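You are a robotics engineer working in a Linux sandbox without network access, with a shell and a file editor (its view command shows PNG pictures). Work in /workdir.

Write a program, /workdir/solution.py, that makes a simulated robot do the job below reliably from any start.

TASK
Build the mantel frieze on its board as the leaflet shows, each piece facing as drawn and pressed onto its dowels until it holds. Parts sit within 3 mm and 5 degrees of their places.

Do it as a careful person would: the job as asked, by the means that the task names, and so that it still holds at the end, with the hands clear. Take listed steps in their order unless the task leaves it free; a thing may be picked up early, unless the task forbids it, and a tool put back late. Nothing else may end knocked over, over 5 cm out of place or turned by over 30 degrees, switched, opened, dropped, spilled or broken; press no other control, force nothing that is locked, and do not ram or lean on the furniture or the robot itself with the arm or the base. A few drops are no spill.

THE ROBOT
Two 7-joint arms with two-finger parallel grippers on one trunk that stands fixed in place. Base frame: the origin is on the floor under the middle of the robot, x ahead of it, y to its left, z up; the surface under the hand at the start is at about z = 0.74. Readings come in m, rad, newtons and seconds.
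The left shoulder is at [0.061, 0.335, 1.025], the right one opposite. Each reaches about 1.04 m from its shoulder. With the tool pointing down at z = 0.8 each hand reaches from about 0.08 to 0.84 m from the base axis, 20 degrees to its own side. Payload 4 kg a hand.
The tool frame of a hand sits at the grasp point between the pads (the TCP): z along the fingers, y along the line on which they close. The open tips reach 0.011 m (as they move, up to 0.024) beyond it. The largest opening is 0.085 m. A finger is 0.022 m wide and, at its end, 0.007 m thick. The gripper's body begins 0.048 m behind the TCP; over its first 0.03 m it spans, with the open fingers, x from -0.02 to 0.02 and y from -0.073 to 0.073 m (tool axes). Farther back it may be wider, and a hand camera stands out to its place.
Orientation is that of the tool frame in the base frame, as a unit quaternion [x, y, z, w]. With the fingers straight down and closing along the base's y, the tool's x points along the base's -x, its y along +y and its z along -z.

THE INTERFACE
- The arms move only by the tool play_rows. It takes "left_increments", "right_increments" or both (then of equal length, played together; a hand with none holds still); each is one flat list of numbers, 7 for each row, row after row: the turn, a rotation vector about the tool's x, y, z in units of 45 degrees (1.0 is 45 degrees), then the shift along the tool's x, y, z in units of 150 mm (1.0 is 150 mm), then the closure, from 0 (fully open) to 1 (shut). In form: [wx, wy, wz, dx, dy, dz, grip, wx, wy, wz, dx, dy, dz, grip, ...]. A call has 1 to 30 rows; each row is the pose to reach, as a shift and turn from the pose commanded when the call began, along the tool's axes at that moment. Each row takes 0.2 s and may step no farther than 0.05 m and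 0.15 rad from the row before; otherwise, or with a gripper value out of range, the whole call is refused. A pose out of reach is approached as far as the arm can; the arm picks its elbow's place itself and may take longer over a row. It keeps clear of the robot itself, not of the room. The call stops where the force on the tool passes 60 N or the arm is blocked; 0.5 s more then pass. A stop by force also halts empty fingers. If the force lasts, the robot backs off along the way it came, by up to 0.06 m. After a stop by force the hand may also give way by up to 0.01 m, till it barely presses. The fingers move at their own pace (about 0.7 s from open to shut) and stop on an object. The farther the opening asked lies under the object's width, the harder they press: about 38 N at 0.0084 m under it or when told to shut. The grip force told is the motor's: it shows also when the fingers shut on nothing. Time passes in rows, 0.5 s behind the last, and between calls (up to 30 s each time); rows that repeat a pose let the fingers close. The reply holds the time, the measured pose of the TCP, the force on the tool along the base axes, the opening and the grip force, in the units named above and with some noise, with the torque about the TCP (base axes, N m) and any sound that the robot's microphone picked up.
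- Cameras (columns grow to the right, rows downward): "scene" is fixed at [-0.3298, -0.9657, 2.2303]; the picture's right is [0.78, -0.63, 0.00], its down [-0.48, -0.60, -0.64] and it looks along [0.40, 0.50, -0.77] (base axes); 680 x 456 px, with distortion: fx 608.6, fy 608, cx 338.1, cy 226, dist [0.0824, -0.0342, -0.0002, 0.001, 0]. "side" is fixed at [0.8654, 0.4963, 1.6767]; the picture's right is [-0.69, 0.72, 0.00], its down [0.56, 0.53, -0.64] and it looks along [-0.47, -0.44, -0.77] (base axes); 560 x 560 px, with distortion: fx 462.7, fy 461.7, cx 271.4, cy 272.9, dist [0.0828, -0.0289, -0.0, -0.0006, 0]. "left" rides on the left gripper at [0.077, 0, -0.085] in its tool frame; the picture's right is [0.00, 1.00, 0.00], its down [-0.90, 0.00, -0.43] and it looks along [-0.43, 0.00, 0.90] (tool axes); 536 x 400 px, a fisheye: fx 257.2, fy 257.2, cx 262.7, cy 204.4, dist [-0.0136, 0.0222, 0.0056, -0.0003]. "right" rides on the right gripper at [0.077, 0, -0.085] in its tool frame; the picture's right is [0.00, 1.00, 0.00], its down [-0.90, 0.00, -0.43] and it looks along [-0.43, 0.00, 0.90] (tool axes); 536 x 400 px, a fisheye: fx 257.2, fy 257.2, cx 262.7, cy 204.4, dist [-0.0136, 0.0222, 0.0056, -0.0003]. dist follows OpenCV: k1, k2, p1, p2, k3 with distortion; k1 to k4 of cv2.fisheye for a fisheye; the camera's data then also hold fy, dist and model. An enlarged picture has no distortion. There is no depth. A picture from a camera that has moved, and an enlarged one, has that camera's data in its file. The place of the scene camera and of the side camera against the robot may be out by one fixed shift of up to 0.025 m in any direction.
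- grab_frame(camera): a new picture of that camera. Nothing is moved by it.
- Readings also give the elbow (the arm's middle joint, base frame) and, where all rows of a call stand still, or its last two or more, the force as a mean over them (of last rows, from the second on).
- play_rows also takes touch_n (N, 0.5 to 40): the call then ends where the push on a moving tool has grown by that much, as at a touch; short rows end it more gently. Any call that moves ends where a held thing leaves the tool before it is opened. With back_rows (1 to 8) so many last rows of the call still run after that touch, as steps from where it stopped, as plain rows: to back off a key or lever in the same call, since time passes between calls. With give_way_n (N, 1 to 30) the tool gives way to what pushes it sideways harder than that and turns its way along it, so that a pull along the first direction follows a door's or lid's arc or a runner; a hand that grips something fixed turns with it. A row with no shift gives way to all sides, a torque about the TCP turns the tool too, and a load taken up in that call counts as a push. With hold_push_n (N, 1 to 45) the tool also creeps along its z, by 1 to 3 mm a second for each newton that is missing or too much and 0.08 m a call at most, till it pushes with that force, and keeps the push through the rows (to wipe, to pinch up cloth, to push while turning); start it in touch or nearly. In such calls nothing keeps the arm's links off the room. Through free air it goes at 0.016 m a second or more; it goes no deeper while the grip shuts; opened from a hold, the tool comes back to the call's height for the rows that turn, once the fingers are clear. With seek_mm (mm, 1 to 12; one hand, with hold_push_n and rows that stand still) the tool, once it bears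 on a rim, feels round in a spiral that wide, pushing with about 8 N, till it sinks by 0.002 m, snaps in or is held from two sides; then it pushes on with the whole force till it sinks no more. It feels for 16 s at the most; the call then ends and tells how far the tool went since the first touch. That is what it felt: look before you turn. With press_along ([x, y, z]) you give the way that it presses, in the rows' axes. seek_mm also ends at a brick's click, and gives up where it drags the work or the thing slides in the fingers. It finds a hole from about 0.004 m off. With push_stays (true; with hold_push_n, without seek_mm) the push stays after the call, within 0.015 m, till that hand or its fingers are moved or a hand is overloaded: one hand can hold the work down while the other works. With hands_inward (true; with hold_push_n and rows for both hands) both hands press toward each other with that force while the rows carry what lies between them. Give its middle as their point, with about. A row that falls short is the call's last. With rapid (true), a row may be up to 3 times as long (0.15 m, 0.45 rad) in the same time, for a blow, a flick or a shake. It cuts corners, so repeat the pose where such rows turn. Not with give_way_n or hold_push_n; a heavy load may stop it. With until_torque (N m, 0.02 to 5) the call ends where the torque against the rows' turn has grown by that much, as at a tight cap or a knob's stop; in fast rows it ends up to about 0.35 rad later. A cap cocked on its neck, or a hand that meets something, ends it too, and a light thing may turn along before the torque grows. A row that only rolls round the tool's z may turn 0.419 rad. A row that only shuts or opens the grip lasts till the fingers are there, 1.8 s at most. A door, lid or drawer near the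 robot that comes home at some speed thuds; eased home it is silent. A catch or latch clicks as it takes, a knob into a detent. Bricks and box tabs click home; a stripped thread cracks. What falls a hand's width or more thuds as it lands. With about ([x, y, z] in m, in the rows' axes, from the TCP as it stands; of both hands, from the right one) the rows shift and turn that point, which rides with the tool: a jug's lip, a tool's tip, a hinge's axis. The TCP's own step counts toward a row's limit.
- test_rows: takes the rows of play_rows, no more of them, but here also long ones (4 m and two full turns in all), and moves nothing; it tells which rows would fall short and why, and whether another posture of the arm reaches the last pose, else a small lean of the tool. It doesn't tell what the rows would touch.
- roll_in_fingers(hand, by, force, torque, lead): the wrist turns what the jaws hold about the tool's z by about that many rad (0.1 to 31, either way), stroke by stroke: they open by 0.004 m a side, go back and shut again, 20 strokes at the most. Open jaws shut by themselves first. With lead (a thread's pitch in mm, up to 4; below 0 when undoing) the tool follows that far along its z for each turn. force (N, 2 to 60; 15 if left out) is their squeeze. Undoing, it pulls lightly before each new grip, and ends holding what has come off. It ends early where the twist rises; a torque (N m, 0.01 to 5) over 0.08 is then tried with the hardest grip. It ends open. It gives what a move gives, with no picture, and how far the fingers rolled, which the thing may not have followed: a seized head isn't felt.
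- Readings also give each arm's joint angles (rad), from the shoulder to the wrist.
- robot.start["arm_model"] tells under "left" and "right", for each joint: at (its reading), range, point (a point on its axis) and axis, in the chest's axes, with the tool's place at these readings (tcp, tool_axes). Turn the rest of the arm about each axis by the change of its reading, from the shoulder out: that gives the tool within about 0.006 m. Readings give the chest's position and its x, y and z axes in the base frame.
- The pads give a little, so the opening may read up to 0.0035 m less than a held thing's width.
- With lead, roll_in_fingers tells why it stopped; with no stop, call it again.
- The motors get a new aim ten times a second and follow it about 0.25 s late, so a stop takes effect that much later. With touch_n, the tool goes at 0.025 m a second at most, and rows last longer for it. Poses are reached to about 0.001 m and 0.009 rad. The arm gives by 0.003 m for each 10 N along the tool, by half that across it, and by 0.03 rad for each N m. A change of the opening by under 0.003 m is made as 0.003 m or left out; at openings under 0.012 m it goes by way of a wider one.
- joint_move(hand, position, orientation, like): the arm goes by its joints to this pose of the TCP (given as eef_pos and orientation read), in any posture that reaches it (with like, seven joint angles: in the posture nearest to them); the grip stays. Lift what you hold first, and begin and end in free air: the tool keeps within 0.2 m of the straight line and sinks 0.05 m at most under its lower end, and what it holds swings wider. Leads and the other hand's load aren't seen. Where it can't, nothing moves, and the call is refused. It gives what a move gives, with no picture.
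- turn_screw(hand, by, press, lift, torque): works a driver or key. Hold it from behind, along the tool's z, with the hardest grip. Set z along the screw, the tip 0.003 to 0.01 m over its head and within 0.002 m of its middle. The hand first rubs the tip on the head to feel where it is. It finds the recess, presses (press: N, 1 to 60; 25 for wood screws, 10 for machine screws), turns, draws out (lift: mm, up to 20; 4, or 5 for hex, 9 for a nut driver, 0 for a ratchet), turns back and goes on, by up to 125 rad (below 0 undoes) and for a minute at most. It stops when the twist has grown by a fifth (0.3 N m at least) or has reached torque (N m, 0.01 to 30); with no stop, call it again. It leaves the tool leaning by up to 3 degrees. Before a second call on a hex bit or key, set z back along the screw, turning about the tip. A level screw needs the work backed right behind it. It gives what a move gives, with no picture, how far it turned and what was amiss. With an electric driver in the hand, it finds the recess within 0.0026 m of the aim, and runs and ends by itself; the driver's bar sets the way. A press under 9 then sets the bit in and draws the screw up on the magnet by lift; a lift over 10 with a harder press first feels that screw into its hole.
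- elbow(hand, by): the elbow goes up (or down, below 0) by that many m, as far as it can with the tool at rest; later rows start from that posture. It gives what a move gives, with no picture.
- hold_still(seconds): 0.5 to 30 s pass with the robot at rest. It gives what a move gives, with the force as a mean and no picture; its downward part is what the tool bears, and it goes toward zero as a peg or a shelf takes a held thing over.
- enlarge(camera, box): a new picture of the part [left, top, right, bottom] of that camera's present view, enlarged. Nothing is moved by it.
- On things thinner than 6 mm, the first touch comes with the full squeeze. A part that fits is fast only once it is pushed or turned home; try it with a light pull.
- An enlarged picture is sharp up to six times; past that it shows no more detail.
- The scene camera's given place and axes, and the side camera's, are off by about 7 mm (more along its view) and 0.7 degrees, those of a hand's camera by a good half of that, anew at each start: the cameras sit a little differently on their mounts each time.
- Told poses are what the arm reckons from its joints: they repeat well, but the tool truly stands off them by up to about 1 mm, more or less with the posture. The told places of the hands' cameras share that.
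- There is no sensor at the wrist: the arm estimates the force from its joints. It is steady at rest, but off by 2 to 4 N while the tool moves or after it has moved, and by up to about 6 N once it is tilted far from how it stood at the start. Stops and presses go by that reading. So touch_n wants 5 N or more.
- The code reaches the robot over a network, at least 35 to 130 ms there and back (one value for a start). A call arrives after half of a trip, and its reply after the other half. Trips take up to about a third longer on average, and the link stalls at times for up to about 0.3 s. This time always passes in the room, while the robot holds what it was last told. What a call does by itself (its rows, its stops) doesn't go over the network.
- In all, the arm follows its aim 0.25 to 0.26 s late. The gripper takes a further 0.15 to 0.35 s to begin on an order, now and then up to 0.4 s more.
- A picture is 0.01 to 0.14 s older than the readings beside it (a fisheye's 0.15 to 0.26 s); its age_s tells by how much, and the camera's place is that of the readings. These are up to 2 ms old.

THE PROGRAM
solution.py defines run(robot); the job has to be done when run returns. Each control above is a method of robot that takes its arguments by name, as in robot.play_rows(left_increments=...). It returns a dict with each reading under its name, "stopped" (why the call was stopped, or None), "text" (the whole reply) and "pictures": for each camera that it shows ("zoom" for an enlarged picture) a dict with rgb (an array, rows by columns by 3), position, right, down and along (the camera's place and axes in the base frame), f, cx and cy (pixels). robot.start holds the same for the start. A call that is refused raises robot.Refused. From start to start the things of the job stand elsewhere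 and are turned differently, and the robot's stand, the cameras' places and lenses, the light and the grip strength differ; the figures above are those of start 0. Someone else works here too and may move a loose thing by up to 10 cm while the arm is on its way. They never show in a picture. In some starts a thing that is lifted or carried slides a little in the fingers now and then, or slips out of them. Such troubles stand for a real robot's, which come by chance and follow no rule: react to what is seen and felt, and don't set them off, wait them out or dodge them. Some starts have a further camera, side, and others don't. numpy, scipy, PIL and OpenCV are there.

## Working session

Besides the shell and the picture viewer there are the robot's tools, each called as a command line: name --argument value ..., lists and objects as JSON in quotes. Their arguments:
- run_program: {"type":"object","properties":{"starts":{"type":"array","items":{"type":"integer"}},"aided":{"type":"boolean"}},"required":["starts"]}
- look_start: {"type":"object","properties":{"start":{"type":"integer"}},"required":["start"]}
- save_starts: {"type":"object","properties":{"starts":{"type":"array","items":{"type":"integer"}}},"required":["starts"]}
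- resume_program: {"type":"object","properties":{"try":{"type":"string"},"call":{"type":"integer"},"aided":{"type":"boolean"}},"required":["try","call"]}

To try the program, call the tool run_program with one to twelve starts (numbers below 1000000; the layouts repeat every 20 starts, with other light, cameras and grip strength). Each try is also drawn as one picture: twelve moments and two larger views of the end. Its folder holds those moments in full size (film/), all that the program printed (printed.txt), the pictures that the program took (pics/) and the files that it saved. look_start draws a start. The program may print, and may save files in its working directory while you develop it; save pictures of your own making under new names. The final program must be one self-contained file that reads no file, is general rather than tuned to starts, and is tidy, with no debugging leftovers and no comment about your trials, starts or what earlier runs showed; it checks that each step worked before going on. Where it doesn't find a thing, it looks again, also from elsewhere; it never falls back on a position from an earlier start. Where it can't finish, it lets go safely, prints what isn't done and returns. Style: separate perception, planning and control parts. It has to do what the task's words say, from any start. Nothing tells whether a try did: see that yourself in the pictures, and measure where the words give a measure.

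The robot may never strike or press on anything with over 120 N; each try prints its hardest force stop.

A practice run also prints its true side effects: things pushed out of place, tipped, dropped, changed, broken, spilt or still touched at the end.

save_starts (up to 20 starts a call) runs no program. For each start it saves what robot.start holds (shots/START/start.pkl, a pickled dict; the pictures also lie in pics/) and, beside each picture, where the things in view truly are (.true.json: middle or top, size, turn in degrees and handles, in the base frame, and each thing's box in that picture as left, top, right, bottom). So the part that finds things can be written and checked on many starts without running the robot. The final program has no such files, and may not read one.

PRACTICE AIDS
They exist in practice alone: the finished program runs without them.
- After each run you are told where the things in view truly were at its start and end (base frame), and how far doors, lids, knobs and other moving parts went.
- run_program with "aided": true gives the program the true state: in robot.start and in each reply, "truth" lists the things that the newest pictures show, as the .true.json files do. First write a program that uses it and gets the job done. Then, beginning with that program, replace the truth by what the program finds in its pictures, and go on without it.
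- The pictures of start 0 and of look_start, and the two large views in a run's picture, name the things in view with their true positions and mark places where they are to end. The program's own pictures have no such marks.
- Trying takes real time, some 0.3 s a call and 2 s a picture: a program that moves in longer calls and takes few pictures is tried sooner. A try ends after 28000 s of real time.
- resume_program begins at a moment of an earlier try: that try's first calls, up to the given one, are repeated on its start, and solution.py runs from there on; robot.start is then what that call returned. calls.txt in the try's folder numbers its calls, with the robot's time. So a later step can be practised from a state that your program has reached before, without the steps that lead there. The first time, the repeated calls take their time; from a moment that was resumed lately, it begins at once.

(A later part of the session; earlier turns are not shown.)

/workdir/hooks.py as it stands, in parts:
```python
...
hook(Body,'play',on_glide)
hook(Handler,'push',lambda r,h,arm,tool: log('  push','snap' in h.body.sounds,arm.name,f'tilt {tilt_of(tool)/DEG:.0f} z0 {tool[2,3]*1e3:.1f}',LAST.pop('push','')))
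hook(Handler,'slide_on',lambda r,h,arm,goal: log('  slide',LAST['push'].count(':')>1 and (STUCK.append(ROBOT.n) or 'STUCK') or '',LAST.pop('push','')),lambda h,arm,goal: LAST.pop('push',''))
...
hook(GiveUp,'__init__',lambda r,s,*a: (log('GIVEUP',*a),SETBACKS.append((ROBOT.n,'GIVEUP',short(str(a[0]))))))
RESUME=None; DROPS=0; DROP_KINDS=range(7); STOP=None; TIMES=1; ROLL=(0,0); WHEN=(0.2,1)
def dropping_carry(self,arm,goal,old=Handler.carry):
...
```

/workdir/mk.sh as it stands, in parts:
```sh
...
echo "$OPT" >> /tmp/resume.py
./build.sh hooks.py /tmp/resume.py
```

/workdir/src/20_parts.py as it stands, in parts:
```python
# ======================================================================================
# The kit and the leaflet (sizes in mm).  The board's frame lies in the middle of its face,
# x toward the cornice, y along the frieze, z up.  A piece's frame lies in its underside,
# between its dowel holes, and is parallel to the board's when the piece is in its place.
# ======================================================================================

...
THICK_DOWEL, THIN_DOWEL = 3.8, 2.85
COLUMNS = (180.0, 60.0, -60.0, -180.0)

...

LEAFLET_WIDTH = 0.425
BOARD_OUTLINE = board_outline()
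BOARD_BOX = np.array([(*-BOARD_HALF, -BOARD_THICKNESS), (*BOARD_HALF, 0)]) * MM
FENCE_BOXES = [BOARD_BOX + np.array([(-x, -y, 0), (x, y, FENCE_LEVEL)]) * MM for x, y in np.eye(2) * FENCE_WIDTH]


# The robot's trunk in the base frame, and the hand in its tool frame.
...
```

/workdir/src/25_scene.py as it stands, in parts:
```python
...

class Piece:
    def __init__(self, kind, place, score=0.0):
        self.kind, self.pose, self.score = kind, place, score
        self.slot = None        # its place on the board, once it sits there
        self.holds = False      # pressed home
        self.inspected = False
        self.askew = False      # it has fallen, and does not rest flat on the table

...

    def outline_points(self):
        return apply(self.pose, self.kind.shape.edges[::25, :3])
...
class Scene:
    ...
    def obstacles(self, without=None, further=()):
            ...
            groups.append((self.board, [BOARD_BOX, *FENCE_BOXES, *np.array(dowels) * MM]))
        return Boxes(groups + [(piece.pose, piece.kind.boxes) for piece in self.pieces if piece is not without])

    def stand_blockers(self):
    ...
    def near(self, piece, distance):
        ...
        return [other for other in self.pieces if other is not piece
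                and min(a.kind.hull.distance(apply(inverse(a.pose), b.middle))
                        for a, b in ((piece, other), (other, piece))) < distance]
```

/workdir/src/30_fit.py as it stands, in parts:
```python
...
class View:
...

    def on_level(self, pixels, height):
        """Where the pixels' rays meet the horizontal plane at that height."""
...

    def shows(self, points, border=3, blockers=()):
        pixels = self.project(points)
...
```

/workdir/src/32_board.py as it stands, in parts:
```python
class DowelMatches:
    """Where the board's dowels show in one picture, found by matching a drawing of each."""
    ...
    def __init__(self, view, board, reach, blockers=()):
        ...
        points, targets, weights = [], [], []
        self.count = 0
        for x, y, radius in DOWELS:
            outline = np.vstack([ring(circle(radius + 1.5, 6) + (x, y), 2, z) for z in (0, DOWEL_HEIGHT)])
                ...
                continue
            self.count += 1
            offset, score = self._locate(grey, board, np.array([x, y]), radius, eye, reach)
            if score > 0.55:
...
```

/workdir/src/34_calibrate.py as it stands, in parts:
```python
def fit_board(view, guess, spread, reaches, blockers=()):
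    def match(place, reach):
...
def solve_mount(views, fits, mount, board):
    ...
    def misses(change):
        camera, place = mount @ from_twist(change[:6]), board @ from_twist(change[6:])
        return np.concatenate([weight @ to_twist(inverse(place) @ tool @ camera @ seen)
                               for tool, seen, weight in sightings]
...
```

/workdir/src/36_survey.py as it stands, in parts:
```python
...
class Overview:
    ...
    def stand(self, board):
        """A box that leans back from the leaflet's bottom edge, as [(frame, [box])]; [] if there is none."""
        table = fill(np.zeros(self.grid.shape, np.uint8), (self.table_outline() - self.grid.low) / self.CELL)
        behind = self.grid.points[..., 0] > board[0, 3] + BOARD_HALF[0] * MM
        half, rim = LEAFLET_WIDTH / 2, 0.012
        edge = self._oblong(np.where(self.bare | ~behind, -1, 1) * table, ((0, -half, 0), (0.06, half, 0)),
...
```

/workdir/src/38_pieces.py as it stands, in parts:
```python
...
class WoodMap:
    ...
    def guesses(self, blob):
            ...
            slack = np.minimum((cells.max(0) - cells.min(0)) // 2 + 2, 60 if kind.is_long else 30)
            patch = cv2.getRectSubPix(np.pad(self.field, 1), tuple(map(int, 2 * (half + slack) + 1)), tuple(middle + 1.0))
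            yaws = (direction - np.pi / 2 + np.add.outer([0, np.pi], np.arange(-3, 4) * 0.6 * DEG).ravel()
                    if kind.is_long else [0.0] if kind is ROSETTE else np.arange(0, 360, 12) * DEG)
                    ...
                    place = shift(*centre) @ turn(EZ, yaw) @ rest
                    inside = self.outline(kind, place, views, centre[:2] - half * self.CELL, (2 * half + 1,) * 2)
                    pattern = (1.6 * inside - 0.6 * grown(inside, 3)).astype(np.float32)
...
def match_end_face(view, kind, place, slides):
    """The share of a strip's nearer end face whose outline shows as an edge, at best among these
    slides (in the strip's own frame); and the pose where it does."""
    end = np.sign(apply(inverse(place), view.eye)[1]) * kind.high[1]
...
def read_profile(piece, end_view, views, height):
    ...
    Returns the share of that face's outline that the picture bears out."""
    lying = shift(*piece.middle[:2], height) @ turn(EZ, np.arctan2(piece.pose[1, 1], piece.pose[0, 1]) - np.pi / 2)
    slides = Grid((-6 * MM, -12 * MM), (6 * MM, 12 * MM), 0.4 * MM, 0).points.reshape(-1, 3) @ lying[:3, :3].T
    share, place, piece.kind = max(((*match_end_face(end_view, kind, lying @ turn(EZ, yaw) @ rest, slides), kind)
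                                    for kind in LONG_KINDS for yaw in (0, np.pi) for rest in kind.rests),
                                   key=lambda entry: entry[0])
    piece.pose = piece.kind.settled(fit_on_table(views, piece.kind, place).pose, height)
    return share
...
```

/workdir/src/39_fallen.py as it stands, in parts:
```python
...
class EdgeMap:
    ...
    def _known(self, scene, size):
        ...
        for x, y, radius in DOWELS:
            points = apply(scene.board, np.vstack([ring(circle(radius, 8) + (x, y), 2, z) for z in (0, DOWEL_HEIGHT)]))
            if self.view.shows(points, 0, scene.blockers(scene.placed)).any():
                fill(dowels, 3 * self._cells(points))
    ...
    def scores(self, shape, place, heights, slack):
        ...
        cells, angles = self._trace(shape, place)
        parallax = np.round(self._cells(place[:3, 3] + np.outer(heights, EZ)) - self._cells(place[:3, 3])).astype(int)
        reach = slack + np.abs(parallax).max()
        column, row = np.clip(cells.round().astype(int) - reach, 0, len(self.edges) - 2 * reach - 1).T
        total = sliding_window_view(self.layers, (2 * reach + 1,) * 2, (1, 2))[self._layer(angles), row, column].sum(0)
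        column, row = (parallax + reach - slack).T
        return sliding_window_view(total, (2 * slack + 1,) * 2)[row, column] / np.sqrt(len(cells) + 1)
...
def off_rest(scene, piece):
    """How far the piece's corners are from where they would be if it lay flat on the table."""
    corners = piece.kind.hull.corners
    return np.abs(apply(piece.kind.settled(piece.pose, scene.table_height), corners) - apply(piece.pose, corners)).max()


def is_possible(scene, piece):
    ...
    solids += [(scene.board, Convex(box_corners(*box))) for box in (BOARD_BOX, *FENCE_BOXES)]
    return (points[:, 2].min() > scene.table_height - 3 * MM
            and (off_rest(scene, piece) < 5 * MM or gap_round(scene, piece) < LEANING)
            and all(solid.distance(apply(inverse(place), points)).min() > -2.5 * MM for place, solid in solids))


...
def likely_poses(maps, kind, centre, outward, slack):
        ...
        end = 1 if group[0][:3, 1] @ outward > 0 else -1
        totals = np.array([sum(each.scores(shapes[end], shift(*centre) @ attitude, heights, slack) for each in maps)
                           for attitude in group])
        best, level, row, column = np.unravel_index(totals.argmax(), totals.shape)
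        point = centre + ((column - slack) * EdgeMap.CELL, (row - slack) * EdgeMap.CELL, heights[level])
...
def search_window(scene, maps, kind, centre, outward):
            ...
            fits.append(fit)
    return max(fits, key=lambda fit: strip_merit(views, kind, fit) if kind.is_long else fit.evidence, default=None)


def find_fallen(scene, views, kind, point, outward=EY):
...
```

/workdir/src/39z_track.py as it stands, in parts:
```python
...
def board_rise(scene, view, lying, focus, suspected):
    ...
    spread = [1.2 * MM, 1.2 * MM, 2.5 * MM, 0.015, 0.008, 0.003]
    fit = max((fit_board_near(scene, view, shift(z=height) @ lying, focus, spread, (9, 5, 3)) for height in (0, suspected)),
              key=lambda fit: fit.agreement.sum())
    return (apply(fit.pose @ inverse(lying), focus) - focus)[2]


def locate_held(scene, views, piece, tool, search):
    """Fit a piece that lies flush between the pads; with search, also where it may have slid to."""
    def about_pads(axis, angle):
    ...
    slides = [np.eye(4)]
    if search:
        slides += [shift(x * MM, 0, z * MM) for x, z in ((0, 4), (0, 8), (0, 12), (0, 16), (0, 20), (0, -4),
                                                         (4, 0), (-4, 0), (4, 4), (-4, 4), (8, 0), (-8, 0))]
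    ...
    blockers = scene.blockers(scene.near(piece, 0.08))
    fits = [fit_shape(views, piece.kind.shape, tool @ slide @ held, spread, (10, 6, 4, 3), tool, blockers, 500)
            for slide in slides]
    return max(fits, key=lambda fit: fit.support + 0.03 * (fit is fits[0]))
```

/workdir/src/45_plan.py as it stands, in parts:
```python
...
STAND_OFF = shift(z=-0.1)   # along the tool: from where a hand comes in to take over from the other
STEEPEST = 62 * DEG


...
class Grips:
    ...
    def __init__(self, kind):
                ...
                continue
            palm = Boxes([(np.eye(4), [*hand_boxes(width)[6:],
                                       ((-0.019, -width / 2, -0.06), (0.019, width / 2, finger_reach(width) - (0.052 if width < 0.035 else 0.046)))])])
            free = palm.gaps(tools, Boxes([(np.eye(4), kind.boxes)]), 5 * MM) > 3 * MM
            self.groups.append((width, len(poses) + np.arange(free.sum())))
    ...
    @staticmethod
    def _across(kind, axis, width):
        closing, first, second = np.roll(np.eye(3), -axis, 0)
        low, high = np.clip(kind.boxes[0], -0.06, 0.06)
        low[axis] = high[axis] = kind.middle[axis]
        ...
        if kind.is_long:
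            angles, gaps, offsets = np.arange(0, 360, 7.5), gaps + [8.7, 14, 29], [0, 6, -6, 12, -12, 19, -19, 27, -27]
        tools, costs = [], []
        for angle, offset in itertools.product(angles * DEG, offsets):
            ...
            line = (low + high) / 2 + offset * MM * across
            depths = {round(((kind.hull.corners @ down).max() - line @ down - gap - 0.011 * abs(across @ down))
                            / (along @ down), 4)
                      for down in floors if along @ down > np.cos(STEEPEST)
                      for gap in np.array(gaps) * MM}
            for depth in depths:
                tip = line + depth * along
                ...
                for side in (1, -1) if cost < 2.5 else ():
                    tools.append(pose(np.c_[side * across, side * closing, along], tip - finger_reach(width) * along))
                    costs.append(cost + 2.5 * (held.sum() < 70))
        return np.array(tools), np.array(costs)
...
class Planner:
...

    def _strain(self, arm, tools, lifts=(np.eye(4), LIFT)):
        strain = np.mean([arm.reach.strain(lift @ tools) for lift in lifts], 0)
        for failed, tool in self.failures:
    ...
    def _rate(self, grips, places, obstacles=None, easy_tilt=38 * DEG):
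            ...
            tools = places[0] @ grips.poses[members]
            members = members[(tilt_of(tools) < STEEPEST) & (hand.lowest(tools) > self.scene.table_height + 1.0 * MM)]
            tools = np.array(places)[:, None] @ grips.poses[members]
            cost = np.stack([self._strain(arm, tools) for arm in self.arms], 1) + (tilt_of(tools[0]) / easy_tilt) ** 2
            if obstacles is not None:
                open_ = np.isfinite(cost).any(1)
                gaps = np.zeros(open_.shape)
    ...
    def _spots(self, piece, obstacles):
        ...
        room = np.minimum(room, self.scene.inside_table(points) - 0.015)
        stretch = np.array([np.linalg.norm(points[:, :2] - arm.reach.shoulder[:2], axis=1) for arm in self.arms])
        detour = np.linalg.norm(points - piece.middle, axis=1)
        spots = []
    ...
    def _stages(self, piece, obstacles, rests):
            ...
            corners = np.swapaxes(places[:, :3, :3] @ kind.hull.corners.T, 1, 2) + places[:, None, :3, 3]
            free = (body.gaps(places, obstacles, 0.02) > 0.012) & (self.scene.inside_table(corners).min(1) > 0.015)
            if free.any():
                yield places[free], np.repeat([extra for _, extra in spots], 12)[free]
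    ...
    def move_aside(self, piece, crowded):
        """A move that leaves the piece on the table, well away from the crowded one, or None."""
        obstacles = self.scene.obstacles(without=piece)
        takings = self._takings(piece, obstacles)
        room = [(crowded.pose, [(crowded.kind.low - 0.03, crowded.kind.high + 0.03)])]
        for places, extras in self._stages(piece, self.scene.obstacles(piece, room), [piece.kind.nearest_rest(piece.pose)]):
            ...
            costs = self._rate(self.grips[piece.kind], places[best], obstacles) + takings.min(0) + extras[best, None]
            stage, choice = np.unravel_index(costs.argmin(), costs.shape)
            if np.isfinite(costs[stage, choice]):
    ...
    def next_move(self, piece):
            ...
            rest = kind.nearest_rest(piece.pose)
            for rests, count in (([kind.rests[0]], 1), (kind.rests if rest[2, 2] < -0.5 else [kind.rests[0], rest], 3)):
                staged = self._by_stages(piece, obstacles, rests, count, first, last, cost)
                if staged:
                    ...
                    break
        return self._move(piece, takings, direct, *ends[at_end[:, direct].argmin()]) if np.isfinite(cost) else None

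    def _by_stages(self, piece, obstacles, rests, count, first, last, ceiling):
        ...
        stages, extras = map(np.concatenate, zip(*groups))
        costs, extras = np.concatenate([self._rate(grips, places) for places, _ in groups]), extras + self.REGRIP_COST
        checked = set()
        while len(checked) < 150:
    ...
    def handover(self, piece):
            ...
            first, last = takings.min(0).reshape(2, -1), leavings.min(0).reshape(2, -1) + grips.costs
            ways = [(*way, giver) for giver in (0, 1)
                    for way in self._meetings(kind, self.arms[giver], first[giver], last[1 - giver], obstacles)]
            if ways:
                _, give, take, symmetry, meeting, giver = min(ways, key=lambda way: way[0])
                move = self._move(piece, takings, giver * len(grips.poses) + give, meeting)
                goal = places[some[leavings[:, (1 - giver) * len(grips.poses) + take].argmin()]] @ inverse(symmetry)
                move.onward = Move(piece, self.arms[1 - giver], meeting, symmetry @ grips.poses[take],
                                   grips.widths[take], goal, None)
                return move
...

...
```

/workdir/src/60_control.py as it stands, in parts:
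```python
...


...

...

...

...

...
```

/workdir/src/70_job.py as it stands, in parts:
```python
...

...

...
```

```bash
cd /workdir && rm -rf src_bak2 && cp -r src src_bak2 && grep -n "\.count\b\|on_level" src/*.py hooks.py; cat > ed1.py <<'E'
from sub import *
open('src/00_head.py','w').write('''"""Builds the mantel frieze on its board.

The hand cameras survey the table and are calibrated on the board's dowels.  Then, in the
leaflet's order, each piece is identified from close by, picked up (by way of a new grip or the
other hand if need be), sighted over its dowels, slid onto them and pressed until it snaps home.
After a setback the hands are emptied, the piece is looked for, and the work goes on.

Parts: geometry; the kit and the scene; perception; planning; control; the job.
"""

'''+open('src_bak2/00_head.py').read())
sub('src/20_parts.py','''FENCE_BOXES = [BOARD_BOX + np.array([(-x, -y, 0), (x, y, FENCE_LEVEL)]) * MM for x, y in np.eye(2) * FENCE_WIDTH]
''','''FENCE_BOXES = [BOARD_BOX + np.array([(-x, -y, 0), (x, y, FENCE_LEVEL)]) * MM
               for x, y in np.eye(2) * FENCE_WIDTH]
''','''LEAFLET_WIDTH = 0.425
BOARD_OUTLINE''','''BOARD_OUTLINE''','''COLUMNS = (180.0''','''LEAFLET_WIDTH = 425.0
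COLUMNS = (180.0''')
sub('src/36_survey.py','half, rim = LEAFLET_WIDTH / 2, 0.012','half, rim = LEAFLET_WIDTH * MM / 2, 0.012',
 '''as [(frame, [box])]; [] if there is none."""''','''as [(frame, [box])], or []."""''')
sub('src/25_scene.py','''        return Boxes(groups + [(piece.pose, piece.kind.boxes) for piece in self.pieces if piece is not without])
''','''        groups += [(piece.pose, piece.kind.boxes) for piece in self.pieces if piece is not without]
        return Boxes(groups)
''','''class Piece:
''','''class Piece:
    """One piece of the kit; its score tells how well the pictures bore it out."""

''','''        self.inspected = False
''','''        self.inspected = False  # identified from close by
''')
f='src/30_fit.py'
sub(f,between(f,'    def on_level','    def shows'),'')
f='src/32_board.py'
sub(f,'class DowelMatches:','''# ======================================================================================
# Perception, part 2: the board by its dowels, and the cameras' true places on the hands
# ======================================================================================

class DowelMatches:''','''        self.count = 0
''','','''            self.count += 1
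''','')
f='src/34_calibrate.py'
sub(f,between(f,'        return np.concatenate([weight',None),'''        priors = [change[:3] / (6 * MM), change[3:6] / 0.02, rotation_vector(place)[:2] / 0.002]
        return np.concatenate([weight @ to_twist(inverse(place) @ tool @ camera @ seen)
                               for tool, seen, weight in sightings] + priors)

    change = least_squares(misses, np.zeros(12), x_scale=MM, loss="soft_l1", f_scale=2).x
    scatter = np.sqrt(np.mean(misses(change) ** 2))
    return mount @ from_twist(change[:6]), board @ from_twist(change[6:]), scatter


''')
sub('src/38_pieces.py','''            patch = cv2.getRectSubPix(np.pad(self.field, 1), tuple(map(int, 2 * (half + slack) + 1)), tuple(middle + 1.0))
''','''            size, origin = 2 * (half + slack) + 1, centre[:2] - half * self.CELL
            patch = cv2.getRectSubPix(np.pad(self.field, 1), tuple(map(int, size)), tuple(middle + 1.0))
''','views, centre[:2] - half * self.CELL, (2','views, origin, (2',
'''    lying = shift(*piece.middle[:2], height) @ turn(EZ, np.arctan2(piece.pose[1, 1], piece.pose[0, 1]) - np.pi / 2)
    slides = Grid((-6 * MM, -12 * MM), (6 * MM, 12 * MM), 0.4 * MM, 0).points.reshape(-1, 3) @ lying[:3, :3].T
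    share, place, piece.kind = max(((*match_end_face(end_view, kind, lying @ turn(EZ, yaw) @ rest, slides), kind)
                                    for kind in LONG_KINDS for yaw in (0, np.pi) for rest in kind.rests),
                                   key=lambda entry: entry[0])
''','''    lengthwise = np.arctan2(piece.pose[1, 1], piece.pose[0, 1])
    lying = shift(*piece.middle[:2], height) @ turn(EZ, lengthwise - np.pi / 2)
    slides = Grid((-6 * MM, -12 * MM), (6 * MM, 12 * MM), 0.4 * MM, 0).points.reshape(-1, 3) @ lying[:3, :3].T
    readings = [(*match_end_face(end_view, kind, lying @ turn(EZ, yaw) @ rest, slides), kind)
                for kind in LONG_KINDS for yaw in (0, np.pi) for rest in kind.rests]
    share, place, piece.kind = max(readings, key=lambda reading: reading[0])
''','''    slides (in the strip's own frame); and the pose where it does."""''','''    slides; and the pose where it does."""''')
sub('src/39_fallen.py','''            points = apply(scene.board, np.vstack([ring(circle(radius, 8) + (x, y), 2, z) for z in (0, DOWEL_HEIGHT)]))
''','''            rings = [ring(circle(radius, 8) + (x, y), 2, z) for z in (0, DOWEL_HEIGHT)]
            points = apply(scene.board, np.vstack(rings))
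''','''        parallax = np.round(self._cells(place[:3, 3] + np.outer(heights, EZ)) - self._cells(place[:3, 3])).astype(int)
''','''        raised = place[:3, 3] + np.outer(heights, EZ)
        parallax = np.round(self._cells(raised) - self._cells(place[:3, 3])).astype(int)
''','''        total = sliding_window_view(self.layers, (2 * reach + 1,) * 2, (1, 2))[self._layer(angles), row, column].sum(0)
''','''        windows = sliding_window_view(self.layers, (2 * reach + 1,) * 2, (1, 2))
        total = windows[self._layer(angles), row, column].sum(0)
''','''    corners = piece.kind.hull.corners
    return np.abs(apply(piece.kind.settled(piece.pose, scene.table_height), corners) - apply(piece.pose, corners)).max()
''','''    corners, flat = piece.kind.hull.corners, piece.kind.settled(piece.pose, scene.table_height)
    return np.abs(apply(flat, corners) - apply(piece.pose, corners)).max()
''','''    return (points[:, 2].min() > scene.table_height - 3 * MM
            and (off_rest(scene, piece) < 5 * MM or gap_round(scene, piece) < LEANING)
            and all(solid.distance(apply(inverse(place), points)).min() > -2.5 * MM for place, solid in solids))
''','''    intrusion = -min(solid.distance(apply(inverse(place), points)).min() for place, solid in solids)
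    return (points[:, 2].min() > scene.table_height - 3 * MM and intrusion < 2.5 * MM
            and (off_rest(scene, piece) < 5 * MM or gap_round(scene, piece) < LEANING))
''','''        totals = np.array([sum(each.scores(shapes[end], shift(*centre) @ attitude, heights, slack) for each in maps)
                           for attitude in group])
''','''        totals = np.array([sum(each.scores(shapes[end], shift(*centre) @ attitude, heights, slack)
                               for each in maps) for attitude in group])
''','''    return max(fits, key=lambda fit: strip_merit(views, kind, fit) if kind.is_long else fit.evidence, default=None)
''','''    return max(fits, key=lambda fit: strip_merit(views, kind, fit) if kind.is_long else fit.evidence,
               default=None)
''')
sub('src/39z_track.py','''    fit = max((fit_board_near(scene, view, shift(z=height) @ lying, focus, spread, (9, 5, 3)) for height in (0, suspected)),
              key=lambda fit: fit.agreement.sum())
''','''    fit = max((fit_board_near(scene, view, shift(z=height) @ lying, focus, spread, (9, 5, 3))
               for height in (0, suspected)), key=lambda fit: fit.agreement.sum())
''','''    fits = [fit_shape(views, piece.kind.shape, tool @ slide @ held, spread, (10, 6, 4, 3), tool, blockers, 500)
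            for slide in slides]
''','''    fits = [fit_shape(views, piece.kind.shape, guess, spread, (10, 6, 4, 3), tool, blockers, 500)
            for guess in tool @ np.array(slides) @ held]
''','''def locate_held(scene, views, piece, tool, search):
    """Fit a piece that lies flush between the pads; with search, also where it may have slid to."""''',
'''def locate_held(scene, views, piece, tool, may_have_slid):
    """Fit a piece that lies flush between the pads, if need be from several first guesses."""''','''    if search:
''','''    if may_have_slid:
''')
f='src/45_plan.py'
consts=between(f,'CLEAR_SIGHT = ',None)
sub(f,'\n\n'+consts,'\n\n','''STEEPEST = 62 * DEG
''','''STEEPEST = 62 * DEG         # the most that a gripping hand may lean
'''+consts.rstrip()+'\n',
'''            palm = Boxes([(np.eye(4), [*hand_boxes(width)[6:],
                                       ((-0.019, -width / 2, -0.06), (0.019, width / 2, finger_reach(width) - (0.052 if width < 0.035 else 0.046)))])])
''','''            throat = finger_reach(width) - (0.052 if width < 0.035 else 0.046)
            knuckles = (-0.019, -width / 2, -0.06), (0.019, width / 2, throat)
            palm = Boxes([(np.eye(4), [*hand_boxes(width)[6:], knuckles])])
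''','''    def _across(kind, axis, width):
''','''    def _across(kind, axis, width):
        """Grips that close along this axis; they cost more the less they cover and the farther off centre."""
''','''            angles, gaps, offsets = np.arange(0, 360, 7.5), gaps + [8.7, 14, 29], [0, 6, -6, 12, -12, 19, -19, 27, -27]
''','''            angles, gaps = np.arange(0, 360, 7.5), gaps + [8.7, 14, 29]
            offsets = [0, 6, -6, 12, -12, 19, -19, 27, -27]
''','''            depths = {round(((kind.hull.corners @ down).max() - line @ down - gap - 0.011 * abs(across @ down))
                            / (along @ down), 4)
                      for down in floors if along @ down > np.cos(STEEPEST)
                      for gap in np.array(gaps) * MM}
''','''            drops = [((kind.hull.corners @ down).max() - line @ down - 0.011 * abs(across @ down), down)
                     for down in floors if along @ down > np.cos(STEEPEST)]
            depths = {round((drop - gap * MM) / (along @ down), 4) for drop, down in drops for gap in gaps}
''','''                    tools.append(pose(np.c_[side * across, side * closing, along], tip - finger_reach(width) * along))
''','''                    axes = np.c_[side * across, side * closing, along]
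                    tools.append(pose(axes, tip - finger_reach(width) * along))
''','''    def _strain(self, arm, tools, lifts=(np.eye(4), LIFT)):
''','''    def _other(self, arm):
        return self.arms[1 - self.arms.index(arm)]

    def _strain(self, arm, tools, lifts=(np.eye(4), LIFT)):
        """The arm's strain at these poses, and a penalty near those that have failed."""
''','''            members = members[(tilt_of(tools) < STEEPEST) & (hand.lowest(tools) > self.scene.table_height + 1.0 * MM)]
''','''            clear = hand.lowest(tools) > self.scene.table_height + 1.0 * MM
            members = members[clear & (tilt_of(tools) < STEEPEST)]
''','''            cost = np.stack([self._strain(arm, tools) for arm in self.arms], 1) + (tilt_of(tools[0]) / easy_tilt) ** 2
''','''            cost = np.stack([self._strain(arm, tools) for arm in self.arms], 1)
            cost += (tilt_of(tools[0]) / easy_tilt) ** 2
''','open_','in_reach','''        stretch = np.array([np.linalg.norm(points[:, :2] - arm.reach.shoulder[:2], axis=1) for arm in self.arms])
''','''        stretch = np.array([np.linalg.norm((points - arm.reach.shoulder)[:, :2], axis=1) for arm in self.arms])
''','''            free = (body.gaps(places, obstacles, 0.02) > 0.012) & (self.scene.inside_table(corners).min(1) > 0.015)
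''','''            on_table = self.scene.inside_table(corners).min(1) > 0.015
            free = on_table & (body.gaps(places, obstacles, 0.02) > 0.012)
''',between(f,'''        obstacles = self.scene.obstacles(without=piece)
        takings = self._takings(piece, obstacles)
        room =''','            stage, choice = np.unravel'),'''        obstacles, grips = self.scene.obstacles(without=piece), self.grips[piece.kind]
        takings, rest = self._takings(piece, obstacles), piece.kind.nearest_rest(piece.pose)
        room = [(crowded.pose, [(crowded.kind.low - 0.03, crowded.kind.high + 0.03)])]
        for places, extras in self._stages(piece, self.scene.obstacles(piece, room), [rest]):
            extras = extras + 0.4 * turn_between(piece.pose, places)
            best = np.argsort((self._rate(grips, places) + takings.min(0)).min(1) + extras)[:20]
            costs = self._rate(grips, places[best], obstacles) + takings.min(0) + extras[best, None]
''','''            for rests, count in (([kind.rests[0]], 1), (kind.rests if rest[2, 2] < -0.5 else [kind.rests[0], rest], 3)):
''','''            further = kind.rests if rest[2, 2] < -0.5 else [kind.rests[0], rest]
            for rests, count in ((kind.rests[:1], 1), (further, 3)):
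''','''        return self._move(piece, takings, direct, *ends[at_end[:, direct].argmin()]) if np.isfinite(cost) else None
''','''        if not np.isfinite(cost):
            return None
        return self._move(piece, takings, direct, *ends[at_end[:, direct].argmin()])
''','''        costs, extras = np.concatenate([self._rate(grips, places) for places, _ in groups]), extras + self.REGRIP_COST
''','''        costs = np.concatenate([self._rate(grips, places) for places, _ in groups])
        extras = extras + self.REGRIP_COST
''','''            ways = [(*way, giver) for giver in (0, 1)
                    for way in self._meetings(kind, self.arms[giver], first[giver], last[1 - giver], obstacles)]
''','''            ways = [(*way, giver) for giver, arm in enumerate(self.arms)
                    for way in self._meetings(kind, arm, first[giver], last[1 - giver], obstacles)]
''','''                goal = places[some[leavings[:, (1 - giver) * len(grips.poses) + take].argmin()]] @ inverse(symmetry)
''','''                stage = some[leavings[:, (1 - giver) * len(grips.poses) + take].argmin()]
''','''                                   grips.widths[take], goal, None)''','''                                   grips.widths[take], places[stage] @ inverse(symmetry), None)''',
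'''self.grips[kind], self.arms[1 - self.arms.index(giver)]''','self.grips[kind], self._other(giver)',
'''                apart = (giver.reach.wrist(places @ holds[0]) - taker.reach.wrist(places @ holds[1]))[:, 1] * giver.side
                strain = sum(self._strain(arm, places @ hold, (np.eye(4),)) + arm.reach.strain(places @ hold @ STAND_OFF)
                             for arm, hold in zip((giver, taker), holds))
''','''                hands = [(giver, places @ holds[0]), (taker, places @ holds[1])]
                apart = sum(arm.reach.wrist(tool)[:, 1] * arm.side for arm, tool in hands)
                strain = sum(self._strain(arm, tool, (np.eye(4),)) + arm.reach.strain(tool @ STAND_OFF)
                             for arm, tool in hands)
''','''            inside = np.array([self.scene.inside_table(apply(step @ piece.pose, kind.hull.corners)).min() for step in way])
''','''            inside = np.array([self.scene.inside_table(apply(place, kind.hull.corners)).min()
                               for place in way @ piece.pose])
''','''"""Arm, pose and shift of shut fingertips that slide a piece to where it is easier to grip, or None."""''',
'''"""Arm, pose and shift for shut fingertips to slide a piece to where it can be gripped, or None."""''',
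'''        for _, way in sorted(self._slides(piece, obstacles, top[2] - self.scene.table_height), key=lambda slide: slide[0]):
''','''        slides = self._slides(piece, obstacles, top[2] - self.scene.table_height)
        for _, way in sorted(slides, key=lambda slide: slide[0]):
''','''            costs = np.array([self._strain(arm, tools) + self._strain(arm, way[-1] @ tools) for arm in self.arms])
''','''            costs = np.array([sum(self._strain(arm, end @ tools) for end in way[[0, -1]]) for arm in self.arms])
''','''                tools.append(piece.pose @ fingertips_on(kind.crown + np.r_[offset, 0] + kind.away * aside * EX, yaw, pitch))
''','''                point = kind.crown + np.r_[offset, 0] + kind.away * aside * EX
                tools.append(piece.pose @ fingertips_on(point, yaw, pitch))
''','''                 + (np.arccos(np.clip(sights @ unit(np.asarray(sight)), -1, 1)) / (14 * DEG)) ** 2
                 + (0.4 * turn_between(arm.aim, tools) if attitude is None else 2 * turn_between(attitude, tools)))
''','''                 + (np.arccos(np.clip(sights @ unit(np.asarray(sight)), -1, 1)) / (14 * DEG)) ** 2)
        costs += 0.4 * turn_between(arm.aim, tools) if attitude is None else 2 * turn_between(attitude, tools)
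''','if self.arms[1 - self.arms.index(arm)].load else','if self._other(arm).load else',
'''        other = self.arms[1 - self.arms.index(arm)]
''','''        """The things on the table, and the other hand."""
        other = self._other(arm)
''','''            across = [arm.reach.pulled_in(shift(z=max(floor - low, 0)) @ tool) for tool, low in zip(way, lowest)]
''','''            across = [arm.reach.pulled_in(shift(z=max(floor - low, 0)) @ tool)
                      for tool, low in zip(way, lowest)]
''')
sub('src/60_control.py','''        share = 0 if pressing else 0.4 if np.linalg.norm(miss[:3]) < 1.5 * MM else 0.8
        arm.aim = arm.pose if reply["stopped"] else goal @ from_twist(share * miss)     # readings scatter round the aim
''','''        # Rows count from the pose that the robot commands; the reading tells a part of how that has drifted.
        share = 0 if pressing else 0.4 if np.linalg.norm(miss[:3]) < 1.5 * MM else 0.8
        arm.aim = arm.pose if reply["stopped"] else goal @ from_twist(share * miss)
''','''            if not self._move(arm, part[-1], pressing, "play_rows", **{arm.name + "_increments": arm.rows(part)}, **options):
''','''            rows = {arm.name + "_increments": arm.rows(part)}
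            if not self._move(arm, part[-1], pressing, "play_rows", **rows, **options):
''','''        view = View(picture, tool @ arm.mount, arm.blockers(tool, margin, 7) + other.blockers(other.pose, margin))
''','''        hands = arm.blockers(tool, margin, 7) + other.blockers(other.pose, margin)
        view = View(picture, tool @ arm.mount, hands)
''','''    def rows(self, poses):
''','''    def rows(self, poses):
        """These poses, and the present opening, in the form that play_rows takes."""
''')
f='src/70_job.py'
sub(f,'''    CALIBRATION = ((170, 0, 0.11), (80, -15, 0.13), (0, 0, 0.13), (0, -25, 0.03), (0, 22, 0.05))    # yaw, pitch, y
''','''    CALIBRATION = ((170, 0, 0.11), (80, -15, 0.13), (0, 0, 0.13),    # yaw, pitch; y on the board
                   (0, -25, 0.03), (0, 22, 0.05))
''','''            fit = max((fit_board(view, way, [0.006, 0.006, 0.005, 0.01, 0.01, 0.02], (24, 12, 5, 3)) for way in ways),
                      key=lambda fit: fit.matches[0].weights.sum())
''','''            fit = max((fit_board(view, way) for way in ways), key=lambda fit: fit.matches[0].weights.sum())
''','''    def take_bearings(self, nudge):
''','''    def take_bearings(self, nudge):
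        """Learn the whole scene; the nudge shifts the survey's viewpoints."""
''','''        scene.table_outline, scene.stand = overview.table_outline(), overview.stand(scene.board) or scene.stand
''','''        scene.table_outline = overview.table_outline()
        scene.stand = overview.stand(scene.board) or scene.stand
''','''        outward = unit(piece.pose[:3, 1] * (1, 1, 0))
        ends = [(piece.middle + side * piece.kind.high[1] * outward, side * outward) for side in (1, -1)]
        return sorted(ends, key=lambda end: min(self.planner.viewpoint(arm, end[0], 0.19, -EZ - 1.1 * end[1])[0]
                                                for arm in self.body.arms))
''','''        def effort(end):
            point, facing = end
            return min(self.planner.viewpoint(arm, point, 0.19, -EZ - 1.1 * facing)[0] for arm in self.body.arms)

        along = unit(piece.pose[:3, 1] * (1, 1, 0))
        return sorted(((piece.middle + way * piece.kind.high[1], way) for way in (along, -along)), key=effort)
''','''        found = [new for new in found if new.kind.hull.distance(apply(inverse(new.pose), piece.middle)) < 0.01]
''','''        found = [new for new in found if new.distance_to(piece.middle) < 0.01]
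''','''                end_view = self.look_at(end, 0.19, end + box_corners((-0.035,) * 3, (0.035,) * 3), -EZ - 1.1 * outward)
''','''                field = end + box_corners((-0.035,) * 3, (0.035,) * 3)
                end_view = self.look_at(end, 0.19, field, -EZ - 1.1 * outward)
''','''"""The likeliest loose pieces of this kind, or else those that may have been taken for another kind."""''',
'''"""The likeliest loose pieces of this kind, or else those that may have been taken for another."""''',
'''            piece = min(self.candidates(kind), key=lambda piece: np.linalg.norm(piece.middle - near) - piece.askew)
''','''            piece = min(self.candidates(kind), key=lambda one: (not one.askew, np.linalg.norm(one.middle - near)))
''','''        self.body.play(arm, [bearing] * 2 + straight(bearing, way @ bearing, 0.006) + [way @ bearing], pressing=True)
''','''        stroke = straight(bearing, way @ bearing, 0.006)
        self.body.play(arm, [bearing, bearing, *stroke, stroke[-1]], pressing=True)
''','''        while body.glide(arm, shift(*lean_on) @ tool, step=0.004, pressing=True) and "snap" not in body.sounds:
''','''        while body.glide(arm, shift(*lean_on) @ tool, step=0.004, pressing=True) and not body.snapped:
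''','''            lean_on += np.r_[force[:2] * self.GIVE, -np.clip((self.PRESS_FORCE + 3 - force[2]) * 0.4, 2, 5) * MM]
''','''            deeper = np.clip((self.PRESS_FORCE + 3 - force[2]) * 0.4, 2, 5) * MM
            lean_on += np.r_[force[:2] * self.GIVE, -deeper]
''','"snap" in self.body.sounds','self.body.snapped','"snap" in body.sounds','body.snapped','self.body.sounds = ""','self.body.snapped = False',
'''        return [kind for kind in LEAFLET_ORDER
                for _ in range(len(kind.slots) - sum(piece.holds for piece in self.scene.pieces if piece.kind is kind))]
''','''        done = [piece.kind for piece in self.scene.pieces if piece.holds]
        return [kind for kind in LEAFLET_ORDER for _ in range(len(kind.slots) - done.count(kind))]
''','''        print(f"Not finished: {reason}. Still to be fitted: {', '.join(kind.name for kind in job.missing())}.")
''','''        missing = ", ".join(kind.name for kind in job.missing())
        print(f"Not finished: {reason}. Still to be fitted: {missing}.")
''','observer=None, search=False):','observer=None, may_have_slid=False):','piece, tool, search)','piece, tool, may_have_slid)','FOUND and not search:','FOUND and not may_have_slid:','search=True','may_have_slid=True',
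'''class Job:
''','''class Job:
    """Works through the leaflet, one step at a time, and recovers from setbacks."""

''')
sub('src/60_control.py','''        self.sounds = ""
''','''        self.snapped = False        # a piece has been heard to snap home
''','''        self.sounds += str(reply.get("heard", ""))
''','''        self.snapped |= "snap" in str(reply.get("heard", ""))
''')
sub('src/25_scene.py','''    def outline_points(self):''','''    def distance_to(self, point):
        return self.kind.hull.distance(apply(inverse(self.pose), point))

    def outline_points(self):''','''                and min(a.kind.hull.distance(apply(inverse(a.pose), b.middle))
                        for a, b in ((piece, other), (other, piece))) < distance]''','''                and min(piece.distance_to(other.middle), other.distance_to(piece.middle)) < distance]''')
f='src/32_board.py'
sub(f,between(f,'def fit_board(',None),'''def fit_board(view, guess):
    """Fit the bare board to one view, from a rough guess."""
    def match(place, reach):
        found = [DowelMatches(view, place, 0.4 * reach)]
        if reach < 10:
            found.append(EdgeMatches(view, BOARD_OUTLINE, place, reach))
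        return found

    return Fit(match, guess, [0.006, 0.006, 0.005, 0.01, 0.01, 0.02], (24, 12, 5, 3))


''')
sub('hooks.py',"'snap' in h.body.sounds","h.body.snapped")
E
python3 ed1.py && ./build.sh && awk 'length>110{print FILENAME":"FNR": "$0}' src/*.py; grep -n "sounds" src/*.py hooks.py
```

```text
src/30_fit.py:31:    def on_level(self, pixels, height):
src/32_board.py:12:        self.count = 0
src/32_board.py:17:            self.count += 1
hooks.py:72:hook(Handler,'slide_on',lambda r,h,arm,goal: log('  slide',LAST['push'].count(':')>1 and (STUCK.append(ROBOT.n) or 'STUCK') or '',LAST.pop('push','')),lambda h,arm,goal: LAST.pop('push',''))
hooks.py:71:hook(Handler,'push',lambda r,h,arm,tool: log('  push','snap' in h.body.sounds,arm.name,f'tilt {tilt_of(tool)/DEG:.0f} z0 {tool[2,3]*1e3:.1f}',LAST.pop('push','')))Traceback (most recent call last):
  File "/workdir/ed1.py", line 291, in <module>
    sub(f,between(f,'def fit_board(',None),'''def fit_board(view, guess):
          ~~~~~~~^^^^^^^^^^^^^^^^^^^^^^^^^
  File "/workdir/sub.py", line 8, in between
    s=open(f).read(); i=s.index(a); return s[i:s.index(b,i)] if b else s[i:]
                        ~~~~~~~^^^
ValueError: substring not found
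```

```bash
cd /workdir && python3 - <<'E'
s=open('ed1.py').read(); i=s.rindex("f='src/32_board.py'")
exec('from sub import *\n'+s[i:].replace('32_board','34_calibrate').replace("'def fit_board(',None","'def fit_board(','def solve_mount'"))
E
./build.sh && awk 'length>110{print FILENAME":"FNR": "$0}' src/*.py; grep -n "sounds" src/*.py hooks.py; grep -n "fit_board(" *.py src/*.py | grep -v "^sol" | cut -c1-80
```

```text
src/45_plan.py:140:         stretch = np.array([np.linalg.norm((points - arm.reach.shoulder)[:, :2], axis=1) for arm in self.arms])
src/45_plan.py:353:             costs = np.array([sum(self._strain(arm, end @ tools) for end in way[[0, -1]]) for arm in self.arms])
src/70_job.py:131:             return min(self.planner.viewpoint(arm, point, 0.19, -EZ - 1.1 * facing)[0] for arm in self.body.arms)
src/70_job.py:197:             piece = min(self.candidates(kind), key=lambda one: (not one.askew, np.linalg.norm(one.middle - near)))
e6.py:23:    fb=fit_board(v,arm.board,[.0005]*3+[.002]*3,(5,3),[(f.pose,GROOVED.
ed1.py:230:''','''            fit = max((fit_board(view, way, [0.006, 0.006, 0.0
ed1.py:232:''','''            fit = max((fit_board(view, way) for way in ways), 
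ed1.py:291:sub(f,between(f,'def fit_board(',None),'''def fit_board(view, guess):
t3.py:6:        vs=part[2:]; fits=[fit_board(v,sc.board,[.005,.005,.005,.01,.01,
xl2.py:27:        v=body.look(arm,apply(arm.pose@arm.mount,box_corners((-.45,-.5
src/34_calibrate.py:1:def fit_board(view, guess):
src/70_job.py:79:            fit = max((fit_board(view, way) for way in ways), k
```

```bash
cd /workdir && cat > ed1.py <<'E'
from sub import *
sub('src/45_plan.py','''        stretch = np.array([np.linalg.norm((points - arm.reach.shoulder)[:, :2], axis=1) for arm in self.arms])
''','''        stretch = np.array([np.hypot(*(points - arm.reach.shoulder).T[:2]) for arm in self.arms])
''','''            costs = np.array([sum(self._strain(arm, end @ tools) for end in way[[0, -1]]) for arm in self.arms])
''','''            costs = np.array([self._strain(arm, tools) + self._strain(arm, way[-1] @ tools)
                              for arm in self.arms])
''')
sub('src/70_job.py','''            point, facing = end
            return min(self.planner.viewpoint(arm, point, 0.19, -EZ - 1.1 * facing)[0] for arm in self.body.arms)
''','''            point, sight = end[0], -EZ - 1.1 * end[1]
            return min(self.planner.viewpoint(arm, point, 0.19, sight)[0] for arm in self.body.arms)
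''','''            piece = min(self.candidates(kind), key=lambda one: (not one.askew, np.linalg.norm(one.middle - near)))
''','''            piece = min(self.candidates(kind),
                        key=lambda piece: (not piece.askew, np.linalg.norm(piece.middle - near)))
''','''            except Setback as setback:
                trouble = setback
''','''            except TROUBLES as setback:
                trouble = setback
''','''                except Setback as setback:
                    print(''','''                except TROUBLES as setback:
                    print(''')
sub('src/60_control.py','''    """The job cannot be finished."""

''','''    """The job cannot be finished."""


TROUBLES = (Setback, ValueError, IndexError, cv2.error)     # a picture may also defeat the arithmetic

''')
sub('hooks.py','RESUME=None; DROPS=0','''def guarded(old):
    def new(*a,**k):
        try: return old(*a,**k)
        except (ValueError,IndexError,cv2.error) as e: log(traceback.format_exc()); SETBACKS.append((ROBOT.n,'CRASH',repr(e))); raise
    return new
Job.step=guarded(Job.step); Job.recover=guarded(Job.recover)
RESUME=None; DROPS=0''')
E
python3 ed1.py && ./build.sh && awk 'length>110' solution.py; cat t22.py; (time timeout 560 python3 t22.py '023_start9|025') 2>&1 | tail -30 | cut -c1-200
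```

```text
from t19 import *
import re
for f in sorted(glob.glob('runs/0*/printed.txt')):
    run=f.split('/')[1]
    if len(sys.argv)>1 and not re.search(sys.argv[1],run): continue
    L=open(f).read().split('\n'); n=0
    for i,l in enumerate(L):
        m=re.search(r'SEARCH (\[.*?\]) (\d) (\(.*?\)) (\(.*?\)) -> (.*)',l)
        if m and any('window' in x for x in L[i-3:i]):
            n+=1
            if n>3: break
            print(run,m[5],'|',[x for x in L[i-3:i] if 'window' in x][-1].split(']')[-1])
            try: V,sc,p=trial(run,eval(m[1]),LEAFLET_ORDER[int(m[2])],eval(m[3]),eval(m[4]),False)
            except Exception as e: print(repr(e))
023_start9 roun2(0.382,0.066,-0) 0.36 ASKEW z0.750 up[ 0.72  0.   -0.69] |  0.59 0.357 391.6 66.4 759.1 0.2 -134.0 -0.2
      [506, 508, 510] ('378.5 65.8 739.1 0.1 -0.1 0.2', 0.363) 37s
023_start9 roun1(0.378,0.066,-171) 0.47 ASKEW z0.752 up[-0.01  0.   -1.  ] |  0.69 0.474 377.8 65.7 765.1 179.9 0.2 -0.8
      [519, 521, 524] ('377.7 65.8 738.9 0.1 0.2 0.1', 0.462) 33s
023_start9 roun2(0.378,0.066,163) 0.42 ASKEW z0.753 up[ 0.  0. -1.] |  0.69 0.418 377.9 65.8 765.9 180.0 0.2 0.3
      [533, 535, 538] ('378.1 65.8 739.7 0.0 0.0 0.1', 0.412) 37s
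025_start15 dark1(0.514,-0.050,180) 0.38 ASKEW z0.764 up[ 0.9   0.   -0.44] |  0.84 0.376 523.4 -50.3 768.7 0.1 -116.3 -0.1
      [360, 362, 364] ('523.4 -50.3 768.7 0.1 -116.3 -0.0', 0.376) 15s
025_start15 dark1(0.513,-0.050,-180) 0.38 ASKEW z0.763 up[ 0.92 -0.   -0.39] |  0.79 0.376 522.7 -50.0 767.5 0.1 -113.0 0.1
      [397, 399, 401] ('522.7 -50.0 767.5 0.1 -113.2 0.2', 0.375) 19s
025_start15 None |  0.15 -0.016 522.1 -90.2 800.4 -31.1 127.7 11.2
      [495, 497, 499] None 16s

real	2m39.488s
user	2m58.093s
sys	0m6.349s
```

```bash
cd /workdir && ./mk.sh; df -h /workdir | tail -1; du -sh runs
```

```text
/dev/vda        252G  6.1G   76G   8% /
4.5G	runs
```

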